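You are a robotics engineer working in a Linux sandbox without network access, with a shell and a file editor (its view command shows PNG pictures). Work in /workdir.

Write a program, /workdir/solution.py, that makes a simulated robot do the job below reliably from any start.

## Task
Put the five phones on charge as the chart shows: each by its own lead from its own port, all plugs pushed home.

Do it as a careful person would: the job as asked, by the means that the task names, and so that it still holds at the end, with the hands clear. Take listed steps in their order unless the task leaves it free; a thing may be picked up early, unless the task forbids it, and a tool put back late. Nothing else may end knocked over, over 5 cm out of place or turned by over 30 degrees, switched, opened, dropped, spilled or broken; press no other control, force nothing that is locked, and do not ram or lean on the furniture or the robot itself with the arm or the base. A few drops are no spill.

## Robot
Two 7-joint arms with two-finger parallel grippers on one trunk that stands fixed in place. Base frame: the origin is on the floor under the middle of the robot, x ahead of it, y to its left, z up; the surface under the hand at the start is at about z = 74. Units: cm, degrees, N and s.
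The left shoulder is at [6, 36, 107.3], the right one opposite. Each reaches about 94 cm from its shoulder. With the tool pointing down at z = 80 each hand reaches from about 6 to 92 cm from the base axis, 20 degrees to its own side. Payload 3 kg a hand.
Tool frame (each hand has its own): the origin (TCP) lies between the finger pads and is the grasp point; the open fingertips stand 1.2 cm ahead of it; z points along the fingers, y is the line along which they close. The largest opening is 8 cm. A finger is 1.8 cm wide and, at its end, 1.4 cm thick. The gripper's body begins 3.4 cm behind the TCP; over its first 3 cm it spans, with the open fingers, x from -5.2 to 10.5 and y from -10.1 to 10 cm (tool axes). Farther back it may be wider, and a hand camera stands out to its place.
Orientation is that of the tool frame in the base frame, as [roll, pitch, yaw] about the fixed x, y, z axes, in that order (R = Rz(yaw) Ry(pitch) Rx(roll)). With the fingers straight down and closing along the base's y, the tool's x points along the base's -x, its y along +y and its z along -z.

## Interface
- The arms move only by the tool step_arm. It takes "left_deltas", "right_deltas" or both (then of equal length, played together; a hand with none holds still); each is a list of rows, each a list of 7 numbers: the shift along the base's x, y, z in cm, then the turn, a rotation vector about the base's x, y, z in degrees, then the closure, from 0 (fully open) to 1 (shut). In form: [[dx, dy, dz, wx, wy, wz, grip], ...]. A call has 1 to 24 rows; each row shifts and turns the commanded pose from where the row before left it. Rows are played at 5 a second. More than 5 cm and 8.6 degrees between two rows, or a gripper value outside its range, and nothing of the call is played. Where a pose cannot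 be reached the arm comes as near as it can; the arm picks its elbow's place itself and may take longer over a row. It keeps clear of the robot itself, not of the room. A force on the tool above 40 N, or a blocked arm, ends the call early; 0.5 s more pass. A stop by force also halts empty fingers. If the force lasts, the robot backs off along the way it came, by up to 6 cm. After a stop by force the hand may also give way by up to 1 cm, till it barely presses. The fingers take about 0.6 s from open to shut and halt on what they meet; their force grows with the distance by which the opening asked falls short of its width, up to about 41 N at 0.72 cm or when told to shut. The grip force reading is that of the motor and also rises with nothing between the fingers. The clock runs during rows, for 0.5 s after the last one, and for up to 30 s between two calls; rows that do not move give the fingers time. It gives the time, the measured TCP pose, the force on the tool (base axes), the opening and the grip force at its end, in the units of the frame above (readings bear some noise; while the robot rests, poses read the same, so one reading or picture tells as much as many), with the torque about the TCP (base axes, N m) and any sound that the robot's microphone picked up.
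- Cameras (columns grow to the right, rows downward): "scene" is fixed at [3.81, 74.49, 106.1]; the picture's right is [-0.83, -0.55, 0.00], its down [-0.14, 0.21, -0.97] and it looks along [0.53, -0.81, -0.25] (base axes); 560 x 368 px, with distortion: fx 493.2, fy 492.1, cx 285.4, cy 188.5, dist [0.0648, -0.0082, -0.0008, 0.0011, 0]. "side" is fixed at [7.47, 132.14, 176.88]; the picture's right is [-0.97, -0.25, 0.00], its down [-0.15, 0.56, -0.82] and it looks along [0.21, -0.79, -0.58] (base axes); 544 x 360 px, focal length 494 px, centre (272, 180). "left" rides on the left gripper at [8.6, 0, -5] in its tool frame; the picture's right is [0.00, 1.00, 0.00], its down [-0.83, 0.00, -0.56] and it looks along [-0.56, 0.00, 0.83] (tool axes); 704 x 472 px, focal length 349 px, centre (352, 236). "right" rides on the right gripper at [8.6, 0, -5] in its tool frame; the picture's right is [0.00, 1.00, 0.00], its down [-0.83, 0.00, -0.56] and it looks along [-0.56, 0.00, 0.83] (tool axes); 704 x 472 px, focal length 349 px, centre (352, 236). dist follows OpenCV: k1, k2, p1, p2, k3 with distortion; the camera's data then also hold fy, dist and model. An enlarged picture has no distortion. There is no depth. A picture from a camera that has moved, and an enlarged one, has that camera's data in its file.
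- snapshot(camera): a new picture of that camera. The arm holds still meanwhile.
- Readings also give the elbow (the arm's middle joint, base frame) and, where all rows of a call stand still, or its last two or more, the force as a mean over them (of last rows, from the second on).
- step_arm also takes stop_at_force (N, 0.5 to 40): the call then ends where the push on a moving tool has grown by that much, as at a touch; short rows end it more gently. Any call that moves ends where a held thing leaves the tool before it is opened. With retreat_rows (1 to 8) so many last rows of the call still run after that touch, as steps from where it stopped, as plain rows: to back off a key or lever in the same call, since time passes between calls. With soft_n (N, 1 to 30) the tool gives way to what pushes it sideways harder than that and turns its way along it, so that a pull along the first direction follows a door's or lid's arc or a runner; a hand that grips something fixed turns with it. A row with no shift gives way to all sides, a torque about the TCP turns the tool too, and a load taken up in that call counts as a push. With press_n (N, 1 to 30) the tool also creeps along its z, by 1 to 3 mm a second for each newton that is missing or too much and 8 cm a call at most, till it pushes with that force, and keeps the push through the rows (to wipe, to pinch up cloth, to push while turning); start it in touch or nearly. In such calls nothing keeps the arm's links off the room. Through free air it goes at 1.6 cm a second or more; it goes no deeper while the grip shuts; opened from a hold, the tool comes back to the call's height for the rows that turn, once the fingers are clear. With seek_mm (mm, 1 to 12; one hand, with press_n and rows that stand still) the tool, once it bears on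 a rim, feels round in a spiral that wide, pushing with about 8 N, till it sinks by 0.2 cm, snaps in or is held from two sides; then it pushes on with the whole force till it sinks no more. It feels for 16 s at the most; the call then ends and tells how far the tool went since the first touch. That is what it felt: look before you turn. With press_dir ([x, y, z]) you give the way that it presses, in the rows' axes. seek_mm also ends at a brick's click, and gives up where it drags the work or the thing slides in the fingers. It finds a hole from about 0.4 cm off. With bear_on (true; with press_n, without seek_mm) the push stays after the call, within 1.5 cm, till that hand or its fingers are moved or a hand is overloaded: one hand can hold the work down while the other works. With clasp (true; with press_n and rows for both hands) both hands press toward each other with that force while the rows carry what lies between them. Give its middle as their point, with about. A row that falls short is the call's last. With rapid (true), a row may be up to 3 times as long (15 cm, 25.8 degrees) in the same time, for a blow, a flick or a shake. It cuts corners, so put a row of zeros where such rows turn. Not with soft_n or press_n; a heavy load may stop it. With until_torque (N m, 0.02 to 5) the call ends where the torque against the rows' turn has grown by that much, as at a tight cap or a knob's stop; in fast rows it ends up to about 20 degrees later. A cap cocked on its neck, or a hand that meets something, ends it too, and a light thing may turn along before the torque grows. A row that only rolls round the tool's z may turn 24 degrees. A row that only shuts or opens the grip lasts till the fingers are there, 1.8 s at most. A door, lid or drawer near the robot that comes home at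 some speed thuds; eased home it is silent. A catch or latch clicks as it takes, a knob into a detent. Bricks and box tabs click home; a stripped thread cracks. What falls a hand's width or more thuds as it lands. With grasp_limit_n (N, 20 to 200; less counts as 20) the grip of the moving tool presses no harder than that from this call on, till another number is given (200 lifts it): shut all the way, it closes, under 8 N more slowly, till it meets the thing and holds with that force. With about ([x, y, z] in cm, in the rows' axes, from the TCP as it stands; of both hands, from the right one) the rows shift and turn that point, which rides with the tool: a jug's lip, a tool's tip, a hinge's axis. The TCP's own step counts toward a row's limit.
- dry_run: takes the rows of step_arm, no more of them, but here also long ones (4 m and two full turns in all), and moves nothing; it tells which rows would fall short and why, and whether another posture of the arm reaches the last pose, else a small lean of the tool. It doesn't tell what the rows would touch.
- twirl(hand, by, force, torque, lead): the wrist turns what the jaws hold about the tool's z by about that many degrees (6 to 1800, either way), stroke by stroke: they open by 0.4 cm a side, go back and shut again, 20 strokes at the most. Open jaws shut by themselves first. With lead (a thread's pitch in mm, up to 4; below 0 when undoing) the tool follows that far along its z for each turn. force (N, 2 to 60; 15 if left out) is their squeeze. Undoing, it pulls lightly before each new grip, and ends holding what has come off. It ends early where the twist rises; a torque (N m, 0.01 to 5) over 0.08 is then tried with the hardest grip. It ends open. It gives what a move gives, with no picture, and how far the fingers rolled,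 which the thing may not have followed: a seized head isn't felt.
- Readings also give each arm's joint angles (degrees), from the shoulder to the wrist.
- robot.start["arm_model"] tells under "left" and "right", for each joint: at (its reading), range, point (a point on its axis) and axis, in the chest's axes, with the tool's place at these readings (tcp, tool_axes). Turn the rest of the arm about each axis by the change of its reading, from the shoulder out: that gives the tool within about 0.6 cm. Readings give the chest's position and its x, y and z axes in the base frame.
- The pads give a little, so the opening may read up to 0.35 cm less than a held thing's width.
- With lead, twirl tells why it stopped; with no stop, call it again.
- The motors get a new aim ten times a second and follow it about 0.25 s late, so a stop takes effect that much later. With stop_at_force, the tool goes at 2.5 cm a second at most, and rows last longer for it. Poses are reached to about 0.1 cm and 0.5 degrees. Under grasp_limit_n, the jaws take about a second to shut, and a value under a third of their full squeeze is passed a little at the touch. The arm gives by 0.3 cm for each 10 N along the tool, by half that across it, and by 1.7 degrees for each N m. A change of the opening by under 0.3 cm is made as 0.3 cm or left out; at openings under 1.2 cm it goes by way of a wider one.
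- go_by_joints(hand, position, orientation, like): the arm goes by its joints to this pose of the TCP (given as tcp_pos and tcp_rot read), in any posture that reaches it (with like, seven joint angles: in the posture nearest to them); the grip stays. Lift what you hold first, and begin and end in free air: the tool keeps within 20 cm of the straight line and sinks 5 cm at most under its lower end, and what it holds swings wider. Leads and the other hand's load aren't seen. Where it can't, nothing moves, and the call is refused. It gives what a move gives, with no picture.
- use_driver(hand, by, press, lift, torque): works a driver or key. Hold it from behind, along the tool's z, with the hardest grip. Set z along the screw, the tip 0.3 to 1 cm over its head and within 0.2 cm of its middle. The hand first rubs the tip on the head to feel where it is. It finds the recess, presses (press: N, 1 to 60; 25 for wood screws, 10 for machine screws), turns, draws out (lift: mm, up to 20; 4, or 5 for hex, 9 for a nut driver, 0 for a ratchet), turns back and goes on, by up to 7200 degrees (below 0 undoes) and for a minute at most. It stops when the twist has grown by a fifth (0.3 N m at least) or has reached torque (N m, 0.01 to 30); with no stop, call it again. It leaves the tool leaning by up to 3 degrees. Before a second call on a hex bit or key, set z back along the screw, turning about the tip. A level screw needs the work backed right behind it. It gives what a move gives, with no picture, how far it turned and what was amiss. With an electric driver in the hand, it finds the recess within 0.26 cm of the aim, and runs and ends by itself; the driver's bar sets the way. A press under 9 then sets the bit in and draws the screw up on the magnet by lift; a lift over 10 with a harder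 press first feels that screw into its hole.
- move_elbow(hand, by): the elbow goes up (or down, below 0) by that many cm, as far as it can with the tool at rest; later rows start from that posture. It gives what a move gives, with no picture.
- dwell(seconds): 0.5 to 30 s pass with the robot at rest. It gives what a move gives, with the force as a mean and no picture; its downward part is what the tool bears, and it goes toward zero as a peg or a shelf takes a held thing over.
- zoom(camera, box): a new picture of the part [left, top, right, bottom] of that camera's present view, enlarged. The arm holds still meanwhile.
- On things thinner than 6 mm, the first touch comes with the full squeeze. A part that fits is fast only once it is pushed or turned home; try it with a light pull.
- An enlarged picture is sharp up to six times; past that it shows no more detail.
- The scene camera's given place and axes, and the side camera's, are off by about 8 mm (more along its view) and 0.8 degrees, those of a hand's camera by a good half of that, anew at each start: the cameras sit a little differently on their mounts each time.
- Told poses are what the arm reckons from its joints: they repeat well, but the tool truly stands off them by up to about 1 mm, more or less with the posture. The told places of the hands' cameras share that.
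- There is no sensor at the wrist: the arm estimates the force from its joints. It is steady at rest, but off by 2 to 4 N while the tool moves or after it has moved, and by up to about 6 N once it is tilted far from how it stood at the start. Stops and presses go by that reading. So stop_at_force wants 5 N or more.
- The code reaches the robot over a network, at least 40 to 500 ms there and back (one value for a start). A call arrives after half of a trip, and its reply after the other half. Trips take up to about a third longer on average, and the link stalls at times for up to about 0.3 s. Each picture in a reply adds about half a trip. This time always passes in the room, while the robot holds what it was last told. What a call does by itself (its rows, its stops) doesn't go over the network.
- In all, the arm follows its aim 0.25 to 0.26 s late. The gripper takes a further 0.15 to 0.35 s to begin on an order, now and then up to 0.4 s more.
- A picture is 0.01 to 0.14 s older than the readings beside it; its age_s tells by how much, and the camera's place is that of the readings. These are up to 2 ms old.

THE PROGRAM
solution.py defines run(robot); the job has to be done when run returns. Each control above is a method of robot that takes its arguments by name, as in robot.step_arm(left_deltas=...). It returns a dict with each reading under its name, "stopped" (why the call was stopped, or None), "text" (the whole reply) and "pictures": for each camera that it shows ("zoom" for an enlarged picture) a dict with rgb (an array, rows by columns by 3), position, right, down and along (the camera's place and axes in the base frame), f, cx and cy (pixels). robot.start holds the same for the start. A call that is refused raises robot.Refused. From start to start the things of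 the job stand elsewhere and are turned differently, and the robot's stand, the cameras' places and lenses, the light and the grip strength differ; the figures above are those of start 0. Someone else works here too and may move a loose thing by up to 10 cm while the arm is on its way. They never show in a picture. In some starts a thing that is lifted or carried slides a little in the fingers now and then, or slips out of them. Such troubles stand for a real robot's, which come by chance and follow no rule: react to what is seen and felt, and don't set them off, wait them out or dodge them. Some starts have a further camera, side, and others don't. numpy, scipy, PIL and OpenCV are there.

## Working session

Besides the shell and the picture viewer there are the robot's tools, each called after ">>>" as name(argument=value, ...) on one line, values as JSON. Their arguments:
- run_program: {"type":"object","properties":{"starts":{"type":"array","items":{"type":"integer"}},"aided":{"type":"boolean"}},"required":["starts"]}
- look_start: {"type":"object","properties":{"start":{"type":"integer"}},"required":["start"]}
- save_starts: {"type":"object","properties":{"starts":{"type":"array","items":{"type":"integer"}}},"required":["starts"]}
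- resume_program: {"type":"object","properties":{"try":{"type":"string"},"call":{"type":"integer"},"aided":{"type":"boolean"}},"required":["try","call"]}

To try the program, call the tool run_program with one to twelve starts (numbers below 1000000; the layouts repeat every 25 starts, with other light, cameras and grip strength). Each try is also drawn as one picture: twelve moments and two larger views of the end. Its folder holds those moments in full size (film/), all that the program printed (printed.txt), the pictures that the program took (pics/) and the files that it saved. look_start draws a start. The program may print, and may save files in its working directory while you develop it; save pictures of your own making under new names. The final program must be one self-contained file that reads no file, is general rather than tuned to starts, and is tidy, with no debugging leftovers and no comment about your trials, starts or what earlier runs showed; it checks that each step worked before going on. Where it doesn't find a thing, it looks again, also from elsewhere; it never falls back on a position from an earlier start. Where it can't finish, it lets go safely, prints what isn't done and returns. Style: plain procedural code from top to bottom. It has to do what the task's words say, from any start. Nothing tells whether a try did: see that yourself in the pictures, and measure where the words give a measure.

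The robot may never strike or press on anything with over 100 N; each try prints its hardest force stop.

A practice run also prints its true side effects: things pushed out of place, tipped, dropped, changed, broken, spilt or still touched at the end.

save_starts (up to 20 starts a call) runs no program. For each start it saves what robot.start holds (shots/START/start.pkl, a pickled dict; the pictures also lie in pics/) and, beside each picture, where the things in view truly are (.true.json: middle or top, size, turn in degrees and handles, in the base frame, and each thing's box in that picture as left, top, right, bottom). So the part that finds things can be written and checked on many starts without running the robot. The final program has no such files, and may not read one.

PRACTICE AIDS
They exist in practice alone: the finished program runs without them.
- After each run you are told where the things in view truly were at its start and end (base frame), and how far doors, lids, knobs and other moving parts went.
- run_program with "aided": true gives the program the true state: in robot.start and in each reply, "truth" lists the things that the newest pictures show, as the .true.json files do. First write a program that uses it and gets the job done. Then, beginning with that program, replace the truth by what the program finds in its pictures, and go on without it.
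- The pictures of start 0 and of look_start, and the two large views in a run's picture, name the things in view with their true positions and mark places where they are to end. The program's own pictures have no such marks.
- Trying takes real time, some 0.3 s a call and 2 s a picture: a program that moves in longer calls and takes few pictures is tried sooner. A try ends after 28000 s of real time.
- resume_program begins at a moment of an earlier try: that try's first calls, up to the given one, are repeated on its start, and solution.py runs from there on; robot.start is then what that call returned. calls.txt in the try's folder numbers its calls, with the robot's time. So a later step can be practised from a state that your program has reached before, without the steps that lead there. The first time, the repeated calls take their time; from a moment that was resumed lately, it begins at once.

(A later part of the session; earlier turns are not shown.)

```bash
cd /workdir && for d in runs/040_*; do echo == $d; awk '/GAP/{f=1} f' $d/log.txt | grep -v overview | awk '!/GAP/ || $4>0.045 || $4<-0.055 || !/-?90.0, (90|91|89)\)/' | cut -c1-130; done; grep -h -B1 STOPPED runs/040_*/log.txt | cut -c1-220
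```

```text
== runs/040_start8600
[493 765] GAP -0.020 [('pink oval plug', 55.2, 90.0, 94)]
[505 773] GAP 0.160 [('white flat plug', 55.2, -88.0, 89)]
[509 778] GAP 0.000 [('pink flat plug', 55.3, -90.0, 92)]
[513 781] GAP 0.066 [('blue flat plug', 55.3, -90.0, 89)]
[521 788] PRESS ('white', 'flat')
[526 798]    width 1.52
[527 801]    push 20 False [0.18 0.08 0.  ] 1.52
[546 822] GAP -0.020 [('pink oval plug', 55.2, 90.0, 94)]
[562 835] GAP -0.010 [('pink flat plug', 55.3, -90.0, 92)]
== runs/040_start8701
[364 647] GAP 0.070 [('blue flat plug', 55.2, -90.0, 90)]
== runs/040_start8806
== runs/040_start8915
== runs/040_start9017
[391 593] GAP 0.030 [('white oval plug', 50.2, -89.0, 92)]
== runs/040_start9121
[313 564] GAP 0.010 [('orange oval plug', 70.2, -91.0, 90)]
== runs/040_start9223
[362 578] GAP 0.100 [('orange flat plug', 50.2, -91.0, 90)]
[382 592] PRESS ('orange', 'flat')
[387 603]    width 1.52
[388 606]    push 20 False [ 0.08 -0.   -0.01] 1.52
== runs/040_start9324
[407 648] GAP -0.060 [('green flat plug', 50.3, -90.0, 90)]
== runs/040_start9418
[312 537] GAP 0.100 [('orange oval plug', 70.0, -94.0, 90)]
[340 564] GAP 0.140 [('blue flat plug', 70.2, -86.0, 89)]
[344 568] GAP 0.050 [('blue oval plug', 70.2, -90.0, 90)]
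[348 571] PRESS ('blue', 'flat')
[353 582]    width 1.52
[354 585]    push 20 False [ 0.17 -0.05 -0.03] 1.51
[357 589] PRESS ('orange', 'oval')
[362 600]    width 1.21
[363 603]    push 20 False [0.29 0.04 0.  ] 1.21
[374 620] GAP -0.010 [('orange oval plug', 70.2, -91.0, 92)]
== runs/040_start9511
[309 505] GAP 0.130 [('white flat plug', 65.2, -89.0, 90)]
[325 518] PRESS ('white', 'flat')
[330 528]    width 1.5
[331 531]    push 20 False [ 0.12 -0.03 -0.07] 1.5
== runs/040_start9607
[446 766] GAP 0.080 [('blue flat plug', 65.2, -87.0, 89)]
[454 778] PRESS ('blue', 'flat')
[459 791]    width 1.5
[460 794]    push 20 False [ 0.13 -0.09  0.11] 1.5
[483 822] GAP -0.060 [('green flat plug', 65.3, -90.0, 90)]
[499 836] GAP 0.080 [('blue flat plug', 65.3, -90.0, 89)]
[507 846] PRESS ('blue', 'flat')
[512 857]    width 1.5
[513 860]    push 20 False [ 0.01 -0.04 -0.05] 1.5
[552 903] GAP -0.090 [('blue flat plug', 65.3, -90.0, 90)]
== runs/040_start9716
[332 524]    fit [  0.38  -0.03  -0.27 -15.    35.  ] [(([ 0.47, -0.04, -0.4 ]), -15)]
[339 536]       STOPPED stopped in row 8 (left hand): the force on the tool passed its limit at 40 N (the readings ['roll_flat', 'shift'] [-0.4, -0.3, 0.8] [-0.1, -0.9, -1.6]
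--
[410 648]    fit [  0.37   0.05  -0.62  11.   -65.  ] [(([-0.1 , -0.09, -0.47]), 8)]
[417 659]       STOPPED stopped in row 1 (right hand): the force on the tool passed its limit at 40 N (the reading ['roll_flat', 'shift'] [-0.1, 0.4, -1.3] [1.6, -0.8, -0.5]
--
[50 93]    lower [ -3.5  -19.21   1.05 -50.92   0.     0.  ] left 0.17
[52 94]       STOPPED stopped in row 1 (right hand): the held thing left the tool; the commanded pose is now the ['drag_cable', 'set_opening'] [0.7, 0.1, -1.8] [0.4, -0.4, 2.3]
--
[52 95]    place [-17.57 -19.5    0.6 ]
[53 95]       STOPPED stopped in row 3 (right hand): the held thing left the tool; the commanded pose is now the ['drag_cable', 'draw_pinched'] [0.7, 0.3, -1.8] [0.3, -0.2, 1.6]
--
[132 237]    lower [-12.44  31.78   1.05  82.69   0.     0.  ] left 0.16
[134 238]       STOPPED stopped in row 1 (left hand): the held thing left the tool; the commanded pose is now the  ['drag_cable', 'set_opening'] [-0.7, 1.2, 1.5] [0.5, -0.3, -0.3]
--
[32 46]    hold ('left', 'hook', array([-1.29, 17.1 ,  0.  ]), 3.8)
[35 51]       STOPPED stopped in row 6 (left hand): the force on the tool passed its limit at 40 N (the readings ['drag_cable', 'lower'] [0.2, -1.3, -0.8] [0.9, 0.9, 0.0]
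--
[32 44]    hold ('left', 'hook', array([-1.53, -4.45,  0.  ]), 5.5)
[35 48]       STOPPED stopped in row 5 (left hand): the force on the tool passed its limit at 40 N (the readings ['drag_cable', 'lower'] [-0.2, 2.6, 0.2] [-0.7, -1.0, -0.9]
--
[35 49]    lower [ -3.7  -14.88   1.05 -74.95   0.     0.  ] left 0.21
[37 50]       STOPPED stopped in row 1 (right hand): the held thing left the tool; the commanded pose is now the ['drag_cable', 'set_opening'] [-0.9, -0.8, -1.5] [0.7, -0.5, 1.0]
--
[67 117]       touch stopped in row 6 (right hand): the force
[68 119]       STOPPED stopped in row 1 (right hand): the force on the tool passed its limit at 40 N (the reading ['drag_cable', 'withdraw'] [0.6, -0.4, -0.5] [1.0, 0.6, 0.1]
--
[117 216]    hold ('right', 'pinch', array([ -4.82, -25.83, -60.2 ]), 3.8)
[120 220]       STOPPED stopped in row 5 (right hand): the force on the tool passed its limit at 40 N (the reading ['drag_cable', 'lower'] [0.9, 0.4, -0.9] [0.0, -1.1, -0.3]
--
[137 258]    lower [-1.47 23.59  1.3   0.   22.    0.  ] left 0.19
[138 258]       STOPPED stopped in row 2 (left hand): the force on the tool passed its limit at 40 N (the readings ['next_step', 'drag_cable'] [-8.3, 6.2, 12.3] [-0.4, 0.1, 1.1]
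```

```bash
cd /workdir && python3 build.py final; python3 gv.py runs/040_start9607/g{446,499,552,483}.pkl runs/040_start8600/g{513,505}.pkl runs/040_start8701/g364.pkl runs/040_start9324/g407.pkl runs/040_start9418/g{312,340}.pkl
```

```text
1475 lines
```

View /workdir/view/a.png

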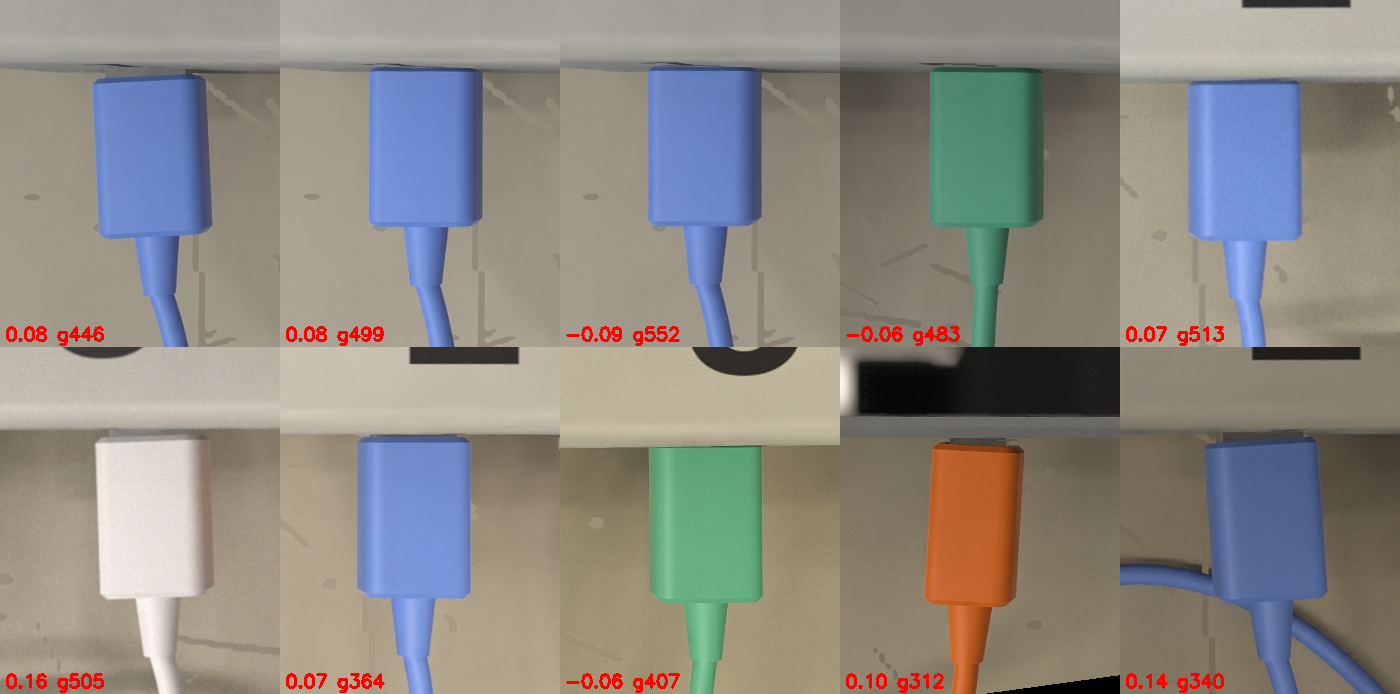

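```bash
cd /workdir && ls && wc -l solution.py && cat src/g_run.py
```

```text
an1.py
an2.py
an3.py
an4.py
an5.py
an6.py
an7.py
an8.py
an9.py
base.py
build.py
chk.py
dev.py
ds1.pkl
ds1.py
e1.py
e2.py
ed.py
exp1.py
exp2.py
exp3.py
exp4.py
exp5.py
exp6.py
exp7.py
exp8.py
geo.py
gt.py
gv.py
ih0.py
ih1.py
ih2.py
ih3.py
lay.py
log.txt
mont.py
ov.py
ov0.py
pics
pk.py
runs
shots
solution.py
solution_final_v031.py
spy.py
src
src_v018
src_v020
src_v024
src_v027
src_v028
src_v031
st1.py
st2.py
start0
sumry.py
t1.py
t10.py
t10.txt
t2.py
t3.py
t4.py
t7.py
t8.py
t9.py
tr.py
view
1474 solution.py


# ---------------------------------------------------------------- checking the seats

def seat_gap(pic, socket, kind):
    """How far a plug's body stands off its socket's face, in a picture taken along that face. The face is found by
    the edges beside the plug: its own, and in a phone that of the screen, a border's width behind it."""
    step, half = 0.01, PLUGS[kind]["width"] / 2
    along, across = np.arange(-4.4, 1.0, step), np.arange(-half - 1.3, half + 1.3, step)
    top = np.nan_to_num(sample(pic["rgb"], project(pic, laid_out(socket + 0.4 * UP, 0, along, across))))
    top = cv2.GaussianBlur(np.log(top + 12), (0, 0), 1.5)
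    body, beside = top[:, np.abs(across) < half + 0.4], top[:, np.abs(across) > half + 0.5].mean(1)
    edges = np.linalg.norm(np.gradient(beside, axis=0), axis=1)
    edges += 2 * np.interp(along + PLUGS[kind]["border"], along, edges)
    face = np.argmax(edges * (np.abs(along + 0.2) < 0.65))
    inside = face - int(0.8 * BODY / step)
    plug = np.median(top[inside:inside + 60, np.abs(across) < 0.4], axis=(0, 1))
    alike = np.linalg.norm(body - plug, axis=2) < np.linalg.norm(body - np.median(beside[:inside], axis=0), axis=2)
    runs = np.cumprod(alike[inside::-1], axis=0).sum(0) * step
    shoulder = np.percentile(runs[runs > 0.2], 42) if (runs > 0.2).any() else np.inf
    return float((face - inside) * step + shoulder - BODY)


def look_at_seats(job):
    """Notes for each seated plug how far it stands out."""
    for end in sorted(job.seated, key=lambda end: job.sockets[end][1]):
        socket = job.sockets[end]
        hand = hands_for(socket)[0]
        pose = pose_at(socket + [0, -3.6 * SIDE[hand], 14.4], -90 * SIDE[hand])
        seen = approach(job, hand, pose, FULL_OPENING)
        job.gaps[end] = seat_gap(picture(job, hand, SEAT_BOX), socket, end[1]) if seen else np.inf


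def press_home(job, end):
    """Takes a plug that a tug on its lead has eased out by its sides, and pushes it in again."""
    pose = pose_at(job.sockets[end] + [-BODY / 2 - GRIP_BACK - 0.1, 0, 0.75])
    hand = hands_for(pose)[0]
    job.pressed[end] += 1
    if (approach(job, hand, raised(pose, TABLE + 9), PLUGS[end[1]]["width"] + 0.6)
            and move(job, hand, pose, pace=0.5, stop_at_force=8)):
        set_opening(job, hand, 0.0)
        if held_kind(job, hand, 0.1):
            push(job, hand, 1.5, 20)
        set_opening(job, hand, PLUGS[end[1]]["width"] + 0.6)
        shift(job, hand, [-0.4, 0, 0], 0.5)
    withdraw(job, hand)


# ---------------------------------------------------------------- the job

def loose_plugs(job, view):
    """The plug on the table that each end which isn't seated yet most likely is."""
    matched = {}
    for lead in LEAD_TONES:
        kinds = [kind for kind in PLUGS if (lead, kind) not in job.seated]
        plugs = [plug for plug in view.plugs if plug.lead == lead][:len(kinds)]
        if plugs:
            side = np.sign(off_charger(job, job.sockets[lead, "oval"]))
            misfit = [[(plug.width - PLUGS[kind]["width"]) ** 2 * (plug.width > 1.05)
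                       + 0.04 * ((kind == "oval") != (side * off_charger(job, plug.place) > 0)) for kind in kinds]
                      for plug in plugs]
            for i, j in zip(*linear_sum_assignment(misfit)):
                matched[lead, kinds[j]] = plugs[i]
    return matched


def stray_point(job, view, lead, plugs):
    """Where a plug that doesn't show will be: where its lead leaves the open table, or else where that is thickest."""
    share = view.shares[lead].astype(np.float32)
    own = cv2.blur(share, (3, 3)) > 0.55
    for end in ((lead, kind) for kind in PLUGS):
        if end in job.seated or end in plugs:
            own &= np.linalg.norm(view.points - (plugs[end].place if end in plugs else job.sockets[end]), axis=2) > 9
    if not own.any():
        return None
    points, thick = view.points[own], cv2.GaussianBlur(share, (0, 0), 0.5 / view.step)[own]
    out = np.max([points[:, 0] - job.front, job.edge - points[:, 0], np.abs(points[:, 1] - job.middle) - 54], axis=0)
    return points[np.argmax(out if out.max() > -3 and thick.max() < 0.5 else thick)]


def able_hands(job, view, end, plugs):
    """The hands that can take an end's plug as it lies, the best first."""
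    if end not in plugs or end == job.hemmed_in:
        return []
    socket = pose_at(job.sockets[end])
    holds = {hand: plug_hold(job, view, plugs[end], hand) for hand in hands_for(plugs[end].place, socket)}
    return sorted((hand for hand in holds if holds[hand]),
                  key=lambda hand: (not holds[hand].forward, not within_reach(job, hand, socket)))


def tucked_in(job, view, end, plugs):
    """Whether an end's plug lies against or under the phones or the charger."""
    if end in plugs:
        return too_close(job, plugs[end])
    near = stray_point(job, view, end[0], plugs)
    return near is not None and near[0] > job.front - 3


def choose_end(job, view, plugs):
    """The end to work on, and whether it may go in yet. Plugs are first drawn out from the phones and the charger,
    and no cable is laid where another plug still lies."""
    waiting = [end for end in job.sockets if end not in job.seated and job.tries[end] < TRIES]
    waiting.sort(key=lambda end: rank(job, end) + 0.4 * max(job.tries[end] - 6, 0))
    first, fresh = waiting[0], [end for end in waiting if job.tries[end] < 5]
    for end in fresh:
        if tucked_in(job, view, end, plugs) and not able_hands(job, view, end, plugs):
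            return end, False
    if first[1] == "flat":
        return first, True
    rivals = [end for end in waiting if int(rank(job, end)) == int(rank(job, first))]
    risks = {end: {other: cover_risk(job, end, plugs[other].place)
                   for other in rivals if other != end and other in plugs} for end in rivals}
    free = [end for end in rivals if 1.0 not in risks[end].values()]
    if free:
        return min(free, key=lambda end: sum(risks[end].values()) + 0.7 * (not able_hands(job, view, end, plugs))), True
    return next(((end, False) for end in fresh if risks[first].get(end) == 1.0), (first, True))


def next_step(job, view):
    """Works on the end whose turn it is: plugs it in, or brings it to where it can be taken."""
    plugs = loose_plugs(job, view)
    end, seat = choose_end(job, view, plugs)
    if end in plugs and not able_hands(job, view, end, plugs):
        for other, plug in plugs.items():
            if (np.linalg.norm(plug.place - plugs[end].place) < 4.5 and job.tries[other] < 8
                    and able_hands(job, view, other, plugs)):
                end, seat = other, False
                break
    hands = able_hands(job, view, end, plugs)
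    job.tries[end] += 1
    job.hemmed_in = None
    if hands:
        take_turn(job, view, end, plugs[end], hands[0], seat)
        return
    near = plugs[end].place if end in plugs else stray_point(job, view, end[0], plugs)
    if near is not None:
        drag_cable(job, view, end, near)


def new_job(robot):
    """What is known about the robot and the bench; a lead's end is named (colour, "flat" or "oval")."""
    job = SimpleNamespace(robot=robot, reading=robot.start, chance=np.random.default_rng(0), lens={}, table={},
                          closure={}, mount={}, phones={}, resting={}, ports=None, chart=None, sockets={},
                          seated=set(), snapped=set(), tries=Counter(), hemmed_in=None, missed=[], pushed_back=0,
                          gaps={}, pressed=Counter(), drops={hand: [] for hand in HANDS})
    for hand in HANDS:
        pic = robot.start["pictures"][hand]
        job.lens[hand] = dict(f=pic["f"], cx=pic["cx"], cy=pic["cy"])
        job.closure[hand], job.mount[hand], job.table[hand] = 0.0, np.zeros(4), None
    return job


def work(job):
    """Looks at the table and takes one step, again and again, till every plug is home or has been given up."""
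    while True:
        view = overview(job)
        if view.drawn_out and job.pushed_back < TRIES:
            push_phone_back(job, *view.drawn_out.popitem())
        elif any(end not in job.seated and job.tries[end] < TRIES for end in job.sockets):
            try:
                next_step(job, view)
            except job.robot.Refused:
                for hand in HANDS:
                    let_go(job, hand)
        else:
            look_at_seats(job)
            proud = [end for end in sorted(job.seated) if job.gaps[end] > SNUG and job.pressed[end] < PRESSES]
            if not proud:
                return
            for end in proud:
                press_home(job, end)


def run(robot):
    job = new_job(robot)
    missing = survey(job)
    if missing:
        print(f"Not done: no phone is on charge, because I could not find {missing}.")
        return
    work(job)
    for hand in HANDS:
        park(job, hand)
    for lead, kind in job.sockets:
        if (lead, kind) not in job.seated or job.gaps[lead, kind] > 2 * SNUG:
            print(f"Not done: the {kind} plug of the {lead} lead is not home in its socket.")
```

```bash
cd /workdir && sed -n 1,420p solution.py
```

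```text
"""Puts five phones on charge as the chart shows. Units: cm, degrees, N; base frame."""
from collections import Counter
from types import SimpleNamespace

import cv2
import numpy as np
from scipy.ndimage import distance_transform_edt, median_filter
from scipy.optimize import linear_sum_assignment
from scipy.spatial.transform import Rotation

HANDS = ("left", "right")
SIDE = {"left": 1, "right": -1}
UP = np.array([0.0, 0.0, 1.0])

# The robot's hand, in its tool frame.
CAMERA_AT = np.array([8.6, 0.0, -5.05])
CAMERA_AXES = np.array([[0.0, 1.0, 0.0], [-0.8276, 0.0, -0.5613], [-0.5613, 0.0, 0.8276]])
SIGHT_LINE = np.array([-0.8, 0.0, 1.0, 0.0, 0.0, 0.0])
AXES = ("right", "down", "along")
TIP = 1.2
FULL_OPENING = 8.0
FINGER = ((0.0, 1.43), (1.8, 1.6), (2.5, 2.1), (3.5, 2.6), (4.6, 2.6))
SHOULDER, NEAREST, FARTHEST = (6.0, 36.0), 30.0, 78.0
PAD_DEPTH, PAD_EDGE_DEPTH, PAD_EDGE_DROP = 10.12, 9.6, 3.18

# The things of the job.
TABLE = 74.0
SOCKET_Z = TABLE + 3.2
PHONE_TOP = TABLE + 3.9
CHARGER_TOP = TABLE + 5.4
PORT_PITCH = 3.6
CABLE = 0.38
BODY, BEVEL, CORNER = 2.4, 0.08, 0.26
SLEEVE, SLEEVE_RADIUS = 0.9, 0.235
PLUG_SCORE = 1.7
PLUGS = {"flat": dict(width=1.6, height=0.9, nose=0.9, held=1.485, hole=(1.34, 0.58), rim=0.06, border=0.0),
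         "oval": dict(width=1.3, height=0.8, nose=0.7, held=1.19, hole=(0.98, 0.40), rim=0.06, border=0.37)}

# The way of working.
GRIP_BACK = 0.2
CARRY_Z = TABLE + 6.8
HOOK_PITCHES = (22.0, 24.0)
PINCH_OPENING, LIGHT_PINCH = 1.4, 0.18
TRIES, PRESSES = 12, 2
SNUG = 0.07
HELD_BOX, SEAT_BOX = (-0.42, 0.11, 0.42, 0.67), (-0.25, -0.51, 0.25, -0.17)
PROBES = ((0, 0.02), (0, 0.17), (0, -0.13), (0.12, 0.02), (-0.12, 0.02), (0, 0.32), (0, -0.28))

# Colours as (lightness, red against green, blue against yellow), in log ratios to the table top.
LEAD_TONES = {"blue": (0.04, -0.26, 0.60), "pink": (0.18, 0.28, 0.11), "white": (0.38, -0.04, 0.12),
              "orange": (-0.23, 0.55, -0.95), "green": (-0.09, -0.58, 0.23)}
PHONE_TONES = {"red": (-0.7, 0.99, -0.53), "teal": (-0.55, -0.95, 0.59), "yellow": (-0.35, 0.14, -1.31),
               "purple": (-0.55, 0.30, 0.67), "grey": (-0.13, -0.06, 0.17)}


# ---------------------------------------------------------------- geometry

def heading(yaw):
    return np.array([np.cos(np.radians(yaw)), np.sin(np.radians(yaw)), 0.0])


def bearing(vector):
    return float(np.degrees(np.arctan2(vector[1], vector[0])))


def wrap(angle):
    return (angle + 180.0) % 360.0 - 180.0


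def turned(yaw=0.0, pitch=0.0, roll=0.0):
    """Rotation of a thing whose x points along yaw and rises by pitch."""
    return Rotation.from_euler("xyz", [roll, -pitch, yaw], degrees=True)


def hand_turn(yaw=0.0, pitch=0.0, roll=0.0):
    """Tool rotation with the fingers down and the camera looking along yaw, turned as in turned()."""
    return turned(yaw, pitch, roll) * Rotation.from_euler("xyz", [180, 0, 180], degrees=True)


def pose_at(place, yaw=0.0, pitch=0.0, roll=0.0):
    """A pose, of a hand or of a plug: [x, y, z, yaw, pitch, roll]."""
    return np.array([*place, yaw, pitch, roll], float)


def raised(pose, z):
    return np.array([pose[0], pose[1], z, *pose[3:]])


def camera_over(place, pitch=-34.0):
    """Hand pose that puts its camera at place; by default the camera looks straight down."""
    return pose_at(np.asarray(place, float) - hand_turn(0.0, pitch).apply(CAMERA_AT), 0.0, pitch)


def project(pic, points):
    offset = np.asarray(points, float) - pic["position"]
    depth = np.maximum(offset @ pic["along"], 1e-3)
    return np.stack([pic["cx"] + pic["f"] * (offset @ pic["right"]) / depth,
                     pic["cy"] + pic["f"] * (offset @ pic["down"]) / depth], -1)


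def sample(image, pixels):
    """Image values at the given [column, row] places; nan outside the picture."""
    flat = np.asarray(pixels, np.float32).reshape(-1, 2)
    rows = np.zeros((-(-len(flat) // 1024) * 1024, 2), np.float32)
    rows[:len(flat)] = flat
    values = cv2.remap(image.astype(np.float32), rows.reshape(-1, 1024, 2), None, cv2.INTER_LINEAR,
                       borderMode=cv2.BORDER_CONSTANT, borderValue=(np.nan,) * 4)
    return values.reshape(len(rows), -1)[:len(flat)].reshape(np.shape(pixels)[:-1] + image.shape[2:])


def grid_points(xs, ys, z):
    x, y = np.meshgrid(xs, ys, indexing="ij")
    return np.dstack([x, y, np.full_like(x, z)])


def tones(rgb, table_rgb):
    ratio = np.log((np.asarray(rgb, np.float32) + 4) / (np.asarray(table_rgb, np.float32) + 4))
    red, green, blue = ratio[..., 0], ratio[..., 1], ratio[..., 2]
    return np.stack([(red + green + blue) / 3, red - green, blue - (red + green) / 2], -1)


def ramp(value, low, high):
    return np.clip((value - low) / (high - low), 0.0, 1.0)


def hue_share(tone, wanted, spread=22.0):
    """How much of the wanted colour a pixel holds: 0 for the table or another hue, 1 for all of it."""
    strength = np.hypot(tone[..., 1], tone[..., 2]) / np.hypot(wanted[1], wanted[2])
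    off = wrap(np.degrees(np.arctan2(tone[..., 2], tone[..., 1]) - np.arctan2(wanted[2], wanted[1])))
    return np.nan_to_num(np.minimum(strength, 1.0) * ramp(np.abs(off), spread + 6, spread - 6))


def table_colour(pic, near, far):
    """Colour of the table top between two values of x, below the camera."""
    strip = grid_points(np.linspace(near, far, 30), pic["position"][1] + np.linspace(-14, 14, 60), TABLE)
    return np.nanmedian(sample(pic["rgb"], project(pic, strip)).reshape(-1, 3), axis=0)


# ---------------------------------------------------------------- moving and looking

def tool_pose(place, turn):
    roll, drop, yaw = (turn * hand_turn().inv()).as_euler("xyz", degrees=True)
    return pose_at(place, yaw, -drop, roll)


def hand_pose(job, hand):
    return tool_pose(job.reading[hand + "_tcp_pos"],
                     Rotation.from_euler("xyz", job.reading[hand + "_tcp_rot"], degrees=True))


def from_shoulder(hand, points):
    return np.asarray(points)[..., :2] - [SHOULDER[0], SHOULDER[1] * SIDE[hand]]


def kept_in_reach(hand, poses, nearest=NEAREST, farthest=FARTHEST):
    """The poses, shifted where need be into the ring round the shoulder in which the arm works at ease."""
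    poses, offset = np.array(poses), from_shoulder(hand, poses)
    distance = np.linalg.norm(offset, axis=-1, keepdims=True)
    poses[..., :2] += offset * (np.clip(distance, nearest, farthest) / distance - 1)
    return poses


def rows_through(job, hand, goals, pace):
    """Rows that take a hand through the goal poses, at most pace cm each."""
    rows, start = [], hand_pose(job, hand)
    for goal in goals:
        ends = np.linalg.norm(from_shoulder(hand, [start, goal]), axis=1)
        for count in range(1, 1000):
            way = kept_in_reach(hand, np.linspace(start, goal, count + 1), min(*ends, NEAREST), max(*ends, FARTHEST))
            steps = np.diff(way, axis=0)
            if np.linalg.norm(steps[:, :3], axis=1).max() <= pace and np.abs(steps[0, 3:]).sum() <= 8.4:
                break
        for a, b in zip(way, way[1:]):
            turn = (hand_turn(*b[3:]) * hand_turn(*a[3:]).inv()).as_rotvec(degrees=True)
            rows.append([float(value) for value in (*(b[:3] - a[:3]), *turn, job.closure[hand])])
        start = goal
    return rows


def still_row(job, hand):
    return [0.0] * 6 + [float(job.closure[hand])]


def play(job, rows, **options):
    """Plays the hands' rows together; True unless a call was stopped."""
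    count = max(map(len, rows.values()))
    rows = {hand: own + [still_row(job, hand)] * (count - len(own)) for hand, own in rows.items()}
    for first in range(0, count, 24):
        job.reading = job.robot.step_arm(**{hand + "_deltas": own[first:first + 24] for hand, own in rows.items()},
                                         **options)
        if job.reading["stopped"]:
            return False
    return True


def stands_at(job, hand, pose):
    miss = hand_pose(job, hand) - pose
    return np.linalg.norm(miss[:3]) < 0.5 and np.abs(miss[3:]).max() < 3.0


def move(job, hand, *goals, pace=4.5, **options):
    """Moves a hand through the goal poses; True if it stands at the last one."""
    return play(job, {hand: rows_through(job, hand, goals, pace)}, **options) and stands_at(job, hand, goals[-1])


def swing(job, hand, pose):
    """Takes a hand through free air to pose, with its elbow upright and so off the walls; True if it got there."""
    toward = bearing(from_shoulder(hand, pose))
    upright = [-SIDE[hand] * toward, 0.0, 0.0, 130.0, 0.0, 50.0, SIDE[hand] * float(pose[3] - toward)]
    try:
        job.reading = job.robot.go_by_joints(hand=hand, position=pose[:3].tolist(), like=upright,
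                                             orientation=hand_turn(*pose[3:]).as_euler("xyz", degrees=True).tolist())
    except job.robot.Refused:
        return move(job, hand, pose)
    return stands_at(job, hand, pose)


def shift(job, hand, way, pace, **options):
    """Shifts a hand in a straight line from where it stands; True unless the call was stopped."""
    return move(job, hand, hand_pose(job, hand) + np.r_[way, 0, 0, 0], pace=pace, **options)


def set_opening(job, hand, opening):
    """Opens or shuts the fingers where they are; gives the opening that they come to."""
    job.closure[hand] = 1.0 - opening / FULL_OPENING
    play(job, {hand: [still_row(job, hand)]})
    return job.reading[hand + "_gripper_width"]


def enlarged(job, hand, box):
    """A part of a hand camera's view, given in focal lengths from its centre."""
    f, cx, cy = (job.lens[hand][key] for key in ("f", "cx", "cy"))
    pixels = [int(centre + f * side) for centre, side in zip((cx, cy, cx, cy), box)]
    return job.robot.zoom(camera=hand, box=pixels)["pictures"]["zoom"]


def picture(job, hand, box=None):
    """A picture of a hand's camera, whole or enlarged, with its mount error taken out."""
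    pic = enlarged(job, hand, box) if box else job.robot.snapshot(camera=hand)["pictures"][hand]
    turn = Rotation.from_matrix(np.array([pic[axis] for axis in AXES]).T @ CAMERA_AXES)
    pose = tool_pose(pic["position"] - turn.apply(CAMERA_AT), turn)
    return corrected(dict(pic, table=job.table[hand], pose=pose), job.mount[hand])


def corrected(pic, error):
    right, down, along = (np.asarray(pic[axis], float) for axis in AXES)
    return dict(pic, position=pic["position"] + error[0] * right + error[1] * down + error[2] * along,
                right=right + error[3] * down, down=down - error[3] * right, along=along)


def pad_pictures(job, hand):
    """Enlarged pictures of a hand's two open pads."""
    return [enlarged(job, hand, (middle - 0.31, 0.18, middle + 0.31, 0.6)) for middle in (-0.42, 0.42)]


# ---------------------------------------------------------------- cameras, phones, charger and chart

def pad_corner(pic, inward):
    """Slopes of the rays to a finger pad's innermost point and to the edge at its tip, or None."""
    light = cv2.GaussianBlur(pic["rgb"].astype(np.float32).max(2), (0, 0), 1.5)
    dark, bright = np.percentile(light, [8, 70])
    pad = cv2.morphologyEx((light < dark + 0.4 * (bright - dark)).astype(np.uint8), cv2.MORPH_OPEN,
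                           np.ones((15, 15), np.uint8))
    count, labels, stats, _ = cv2.connectedComponentsWithStats(pad)
    if count < 2:
        return None
    pad = labels == 1 + np.argmax(stats[1:, cv2.CC_STAT_AREA])
    top = np.argmax(pad.any(1))
    columns = np.nonzero(pad[top:top + int(0.13 * pic["f"])].any(0))[0]
    inner = columns.max() if inward > 0 else columns.min()
    span = (inner - inward * np.linspace(0.05, 0.09, 20) * pic["f"]).astype(int)
    if top < 3 or not 3 < inner < pad.shape[1] - 4 or span.min() < 0 or span.max() >= pad.shape[1]:
        return None
    edge = np.median(np.argmax(pad[:, span], axis=0))
    return (inner - pic["cx"]) / pic["f"], (edge - pic["cy"]) / pic["f"]


def mount_error(first, second):
    """Where a hand camera truly sits (right, down, along, roll), from pictures of its two open pads."""
    a, b = pad_corner(first, 1), pad_corner(second, -1)
    if a is None or b is None:
        return None
    depth = FULL_OPENING / (b[0] - a[0])
    along = PAD_DEPTH - depth
    error = np.array([-depth * (a[0] + b[0]) / 2, PAD_EDGE_DROP - (PAD_EDGE_DEPTH - along) * (a[1] + b[1]) / 2,
                      along, (a[1] - b[1]) / (b[0] - a[0] + 0.14)])
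    error[0] += error[3] * 3.9
    return error if (np.abs(error) < [1.4, 1.4, 2.6, 0.035]).all() else None


def case_template(step):
    """Weights that answer to the near end of a phone's case seen from above; anchored at its socket."""
    x, y = np.meshgrid(np.arange(-1.0, 6.0, step), np.arange(-4.4, 4.41, step), indexing="ij")
    ahead, aside = 1.0 - x, np.abs(y) - 2.5
    outside = np.hypot(np.maximum(ahead, 0), np.maximum(aside, 0)) + np.minimum(np.maximum(ahead, aside), 0) - 1.0
    parts = []
    for part in (x < 0.9, (x > 1.5) & (y > 0), (x > 1.5) & (y < 0)):
        ring = part & (outside < 0.0) & (outside > -0.4)
        flank = part & (((outside > 0.25) & (outside < 0.7)) | ((outside < -0.65) & (outside > -1.1)))
        parts.append((ring / ring.sum() - flank / flank.sum()).astype(np.float32))
    return parts, (int(round(4.4 / step)), int(round(1.0 / step)))


def find_phones(pics):
    """Rough socket place of each phone that the pictures from above show, by its case's colour."""
    step = 0.1
    xs, ys = np.arange(35.0, 92.0, step), np.arange(-70.0, 70.0, step)
    parts, anchor = case_template(step)
    found = {}
    for pic in pics:
        tone = tones(sample(pic["rgb"], project(pic, grid_points(xs, ys, PHONE_TOP - 0.1))), pic["table"])
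        for name, wanted in PHONE_TONES.items():
            if name == "grey":
                neutral = ramp(np.hypot(tone[..., 1] - wanted[1], tone[..., 2] - wanted[2]), 0.2, 0.08)
                share = np.nan_to_num(neutral * ramp(tone[..., 0], -0.8, -0.25))
            else:
                share = ramp(hue_share(tone, wanted, 16.0), 0.35, 0.8)
            answers = np.array([cv2.filter2D(share.astype(np.float32), -1, part, anchor=anchor) for part in parts])
            score = (answers.min(0) + answers.mean(0)) / 2
            i, j = np.unravel_index(score.argmax(), score.shape)
            if score[i, j] > max(0.25, found.get(name, (0.0,))[0]):
                found[name] = (float(score[i, j]), np.array([xs[i], ys[j], SOCKET_Z]))
    return {name: place for name, (_, place) in found.items()}


def find_ports(pic, front, middle):
    """Rough places of the charger's five ports, from left to right, in a picture of its face; or None."""
    step = 0.05
    xs, ys = front + np.arange(-5.0, 5.0, step), middle + np.arange(-14.0, 14.0, step)
    light = np.log(pic["rgb"].astype(np.float32).mean(2) + 4)
    level = {rise: np.nan_to_num(sample(light, project(pic, grid_points(xs, ys, SOCKET_Z + rise))))
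             for rise in (-0.9, -0.5, -0.15, 0.15, 0.5)}
    inside = cv2.dilate(cv2.blur(np.maximum(level[-0.15], level[0.15]), (5, 1)), np.ones((1, 15), np.uint8))
    beside = cv2.blur((level[-0.15] + level[0.15]) / 2, (5, 1))
    around = [cv2.blur(level[rise], (21, 1)) for rise in (-0.9, -0.5, 0.5)]
    darker = np.min(around + [np.roll(beside, 19, 1), np.roll(beside, -19, 1)], axis=0) - inside
    darker = np.clip(darker, -0.1, 0.3)
    best = (0.05, None)
    for yaw in np.arange(-12.0, 12.1, 1.0):
        offsets = np.outer(PORT_PITCH * np.arange(2, -3, -1), heading(yaw + 90))
        score = np.mean([np.roll(darker, -np.round(o[:2] / step).astype(int), (0, 1)) for o in offsets], axis=0)
        score = cv2.GaussianBlur(score, (0, 0), 1.5)
        i, j = np.unravel_index(score.argmax(), score.shape)
        if score[i, j] > best[0]:
            best = (score[i, j], np.array([xs[i], ys[j], SOCKET_Z]) + offsets)
    return best[1]


def sight_socket(pic, place, kind, search):
    """Point of a socket's face, close to place, at which the picture shows its hole, and how clear that is."""
    step = 0.01
    size = PLUGS[kind]
    half = np.array(size["hole"]) / 2
    across, upward = (np.arange(-reach, reach, step) for reach in half + size["rim"] + search + 0.05)
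    points = place + across[:, None] * heading(90) + upward[:, None, None] * UP
    face = cv2.GaussianBlur(np.log(sample(pic["rgb"], project(pic, points)) + 12), (0, 0), 1.2)
    edges = []
    for axis, window in ((1, (1, int(1.5 * half[1] / step))), (0, (int(1.5 * half[0] / step), 1))):
        slope = cv2.blur(np.nan_to_num(np.gradient(face, axis=axis)), window)
        edges.append(np.sqrt(np.linalg.norm(slope, axis=2) + 1e-4))
    sides = []
    for axis, edge, reach in ((1, edges[0], half[0]), (0, edges[1], half[1])):
        for sign in (-1, 1):
            sides.append(sum(np.roll(edge, sign * int(round(r / step)), axis) for r in (reach, reach + size["rim"])))
    score = np.mean(sides, axis=0) + 0.5 * np.min(sides, axis=0)
    inner = np.ix_(np.abs(upward) <= search, np.abs(across) <= search)
    score = cv2.GaussianBlur(score, (0, 0), 1.0)[inner]
    i, j = np.unravel_index(score.argmax(), score.shape)
    return points[inner][i, j], float(score[i, j] / np.median(score))


def at_height(pic, point, z):
    """The point of the camera's ray through point that lies at height z."""
    ray = point - pic["position"]
    return pic["position"] + ray * (z - pic["position"][2]) / ray[2]


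def port_boxes(tone):
    """The chart's five dark port labels, top row first, as (middle, half of the long side) in pixels."""
    light = cv2.GaussianBlur(tone[..., 0], (0, 0), 0.8)
    paper = cv2.morphologyEx(light, cv2.MORPH_CLOSE, np.ones((45, 45), np.uint8))
    dark = (light < paper - 0.6) & (np.hypot(tone[..., 1], tone[..., 2]) < 0.45)
    boxes = []
    for outline in cv2.findContours(dark.astype(np.uint8), cv2.RETR_LIST, cv2.CHAIN_APPROX_SIMPLE)[0]:
        middle, (a, b), angle = cv2.minAreaRect(outline)
        if a < b:
            a, b, angle = b, a, angle + 90
        axis = heading(angle)[:2] * np.sign(heading(angle)[0])
        if 40 < a < 160 and 1.8 < a / max(b, 1) < 3.6 and axis[0] > 0.9 and cv2.contourArea(outline) > 0.8 * a * b:
            boxes.append((np.array(middle), axis * a / 2))
    for middle, half in boxes:
        column = [box for box in boxes if abs(box[0][0] - middle[0]) < 1.2 * half[0]
                  and abs(box[0][1] - middle[1]) < 3.2 * half[0]]
        column.sort(key=lambda box: -box[0][1])
        if len(column) == 4:
            last, half = 2 * column[3][0] - column[2][0], column[3][1]
            even = np.ptp(np.diff([box[0][1] for box in column])) < 0.3 * half[0]
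            if even and np.mean(sample(dark, last + np.outer(np.linspace(-0.9, 0.9, 40), half)) > 0.5) > 0.4:
                column.append((last, half))
        if len(column) == 5:
            return column
    return None


def read_chart(pic):
    """(lead, phone) for ports 1 to 5, from the colours drawn in each row of the chart; or None."""
    tone = tones(pic["rgb"], pic["table"])
    boxes = port_boxes(tone)
    if boxes is None:
        return None
    columns = []
    for palette, plain, start, end in ((LEAD_TONES, "white", 1.1, 4.0), (PHONE_TONES, "grey", 4.5, 6.5)):
        names = list(palette)
        shares = np.zeros((5, 5))
        for row, (middle, half) in enumerate(boxes):
            along, across = np.meshgrid(np.linspace(start, end, 90), np.linspace(-0.4, 0.4, 25))
            band = sample(tone, middle - along[..., None] * half + across[..., None] * [-half[1], half[0]])
            shares[row] = [0.0 if name == plain else np.mean(hue_share(band, palette[name]) > 0.55) for name in names]
        rows, chosen = linear_sum_assignment(-shares)
        if np.sort(shares[rows, chosen])[1] < 0.04:
```

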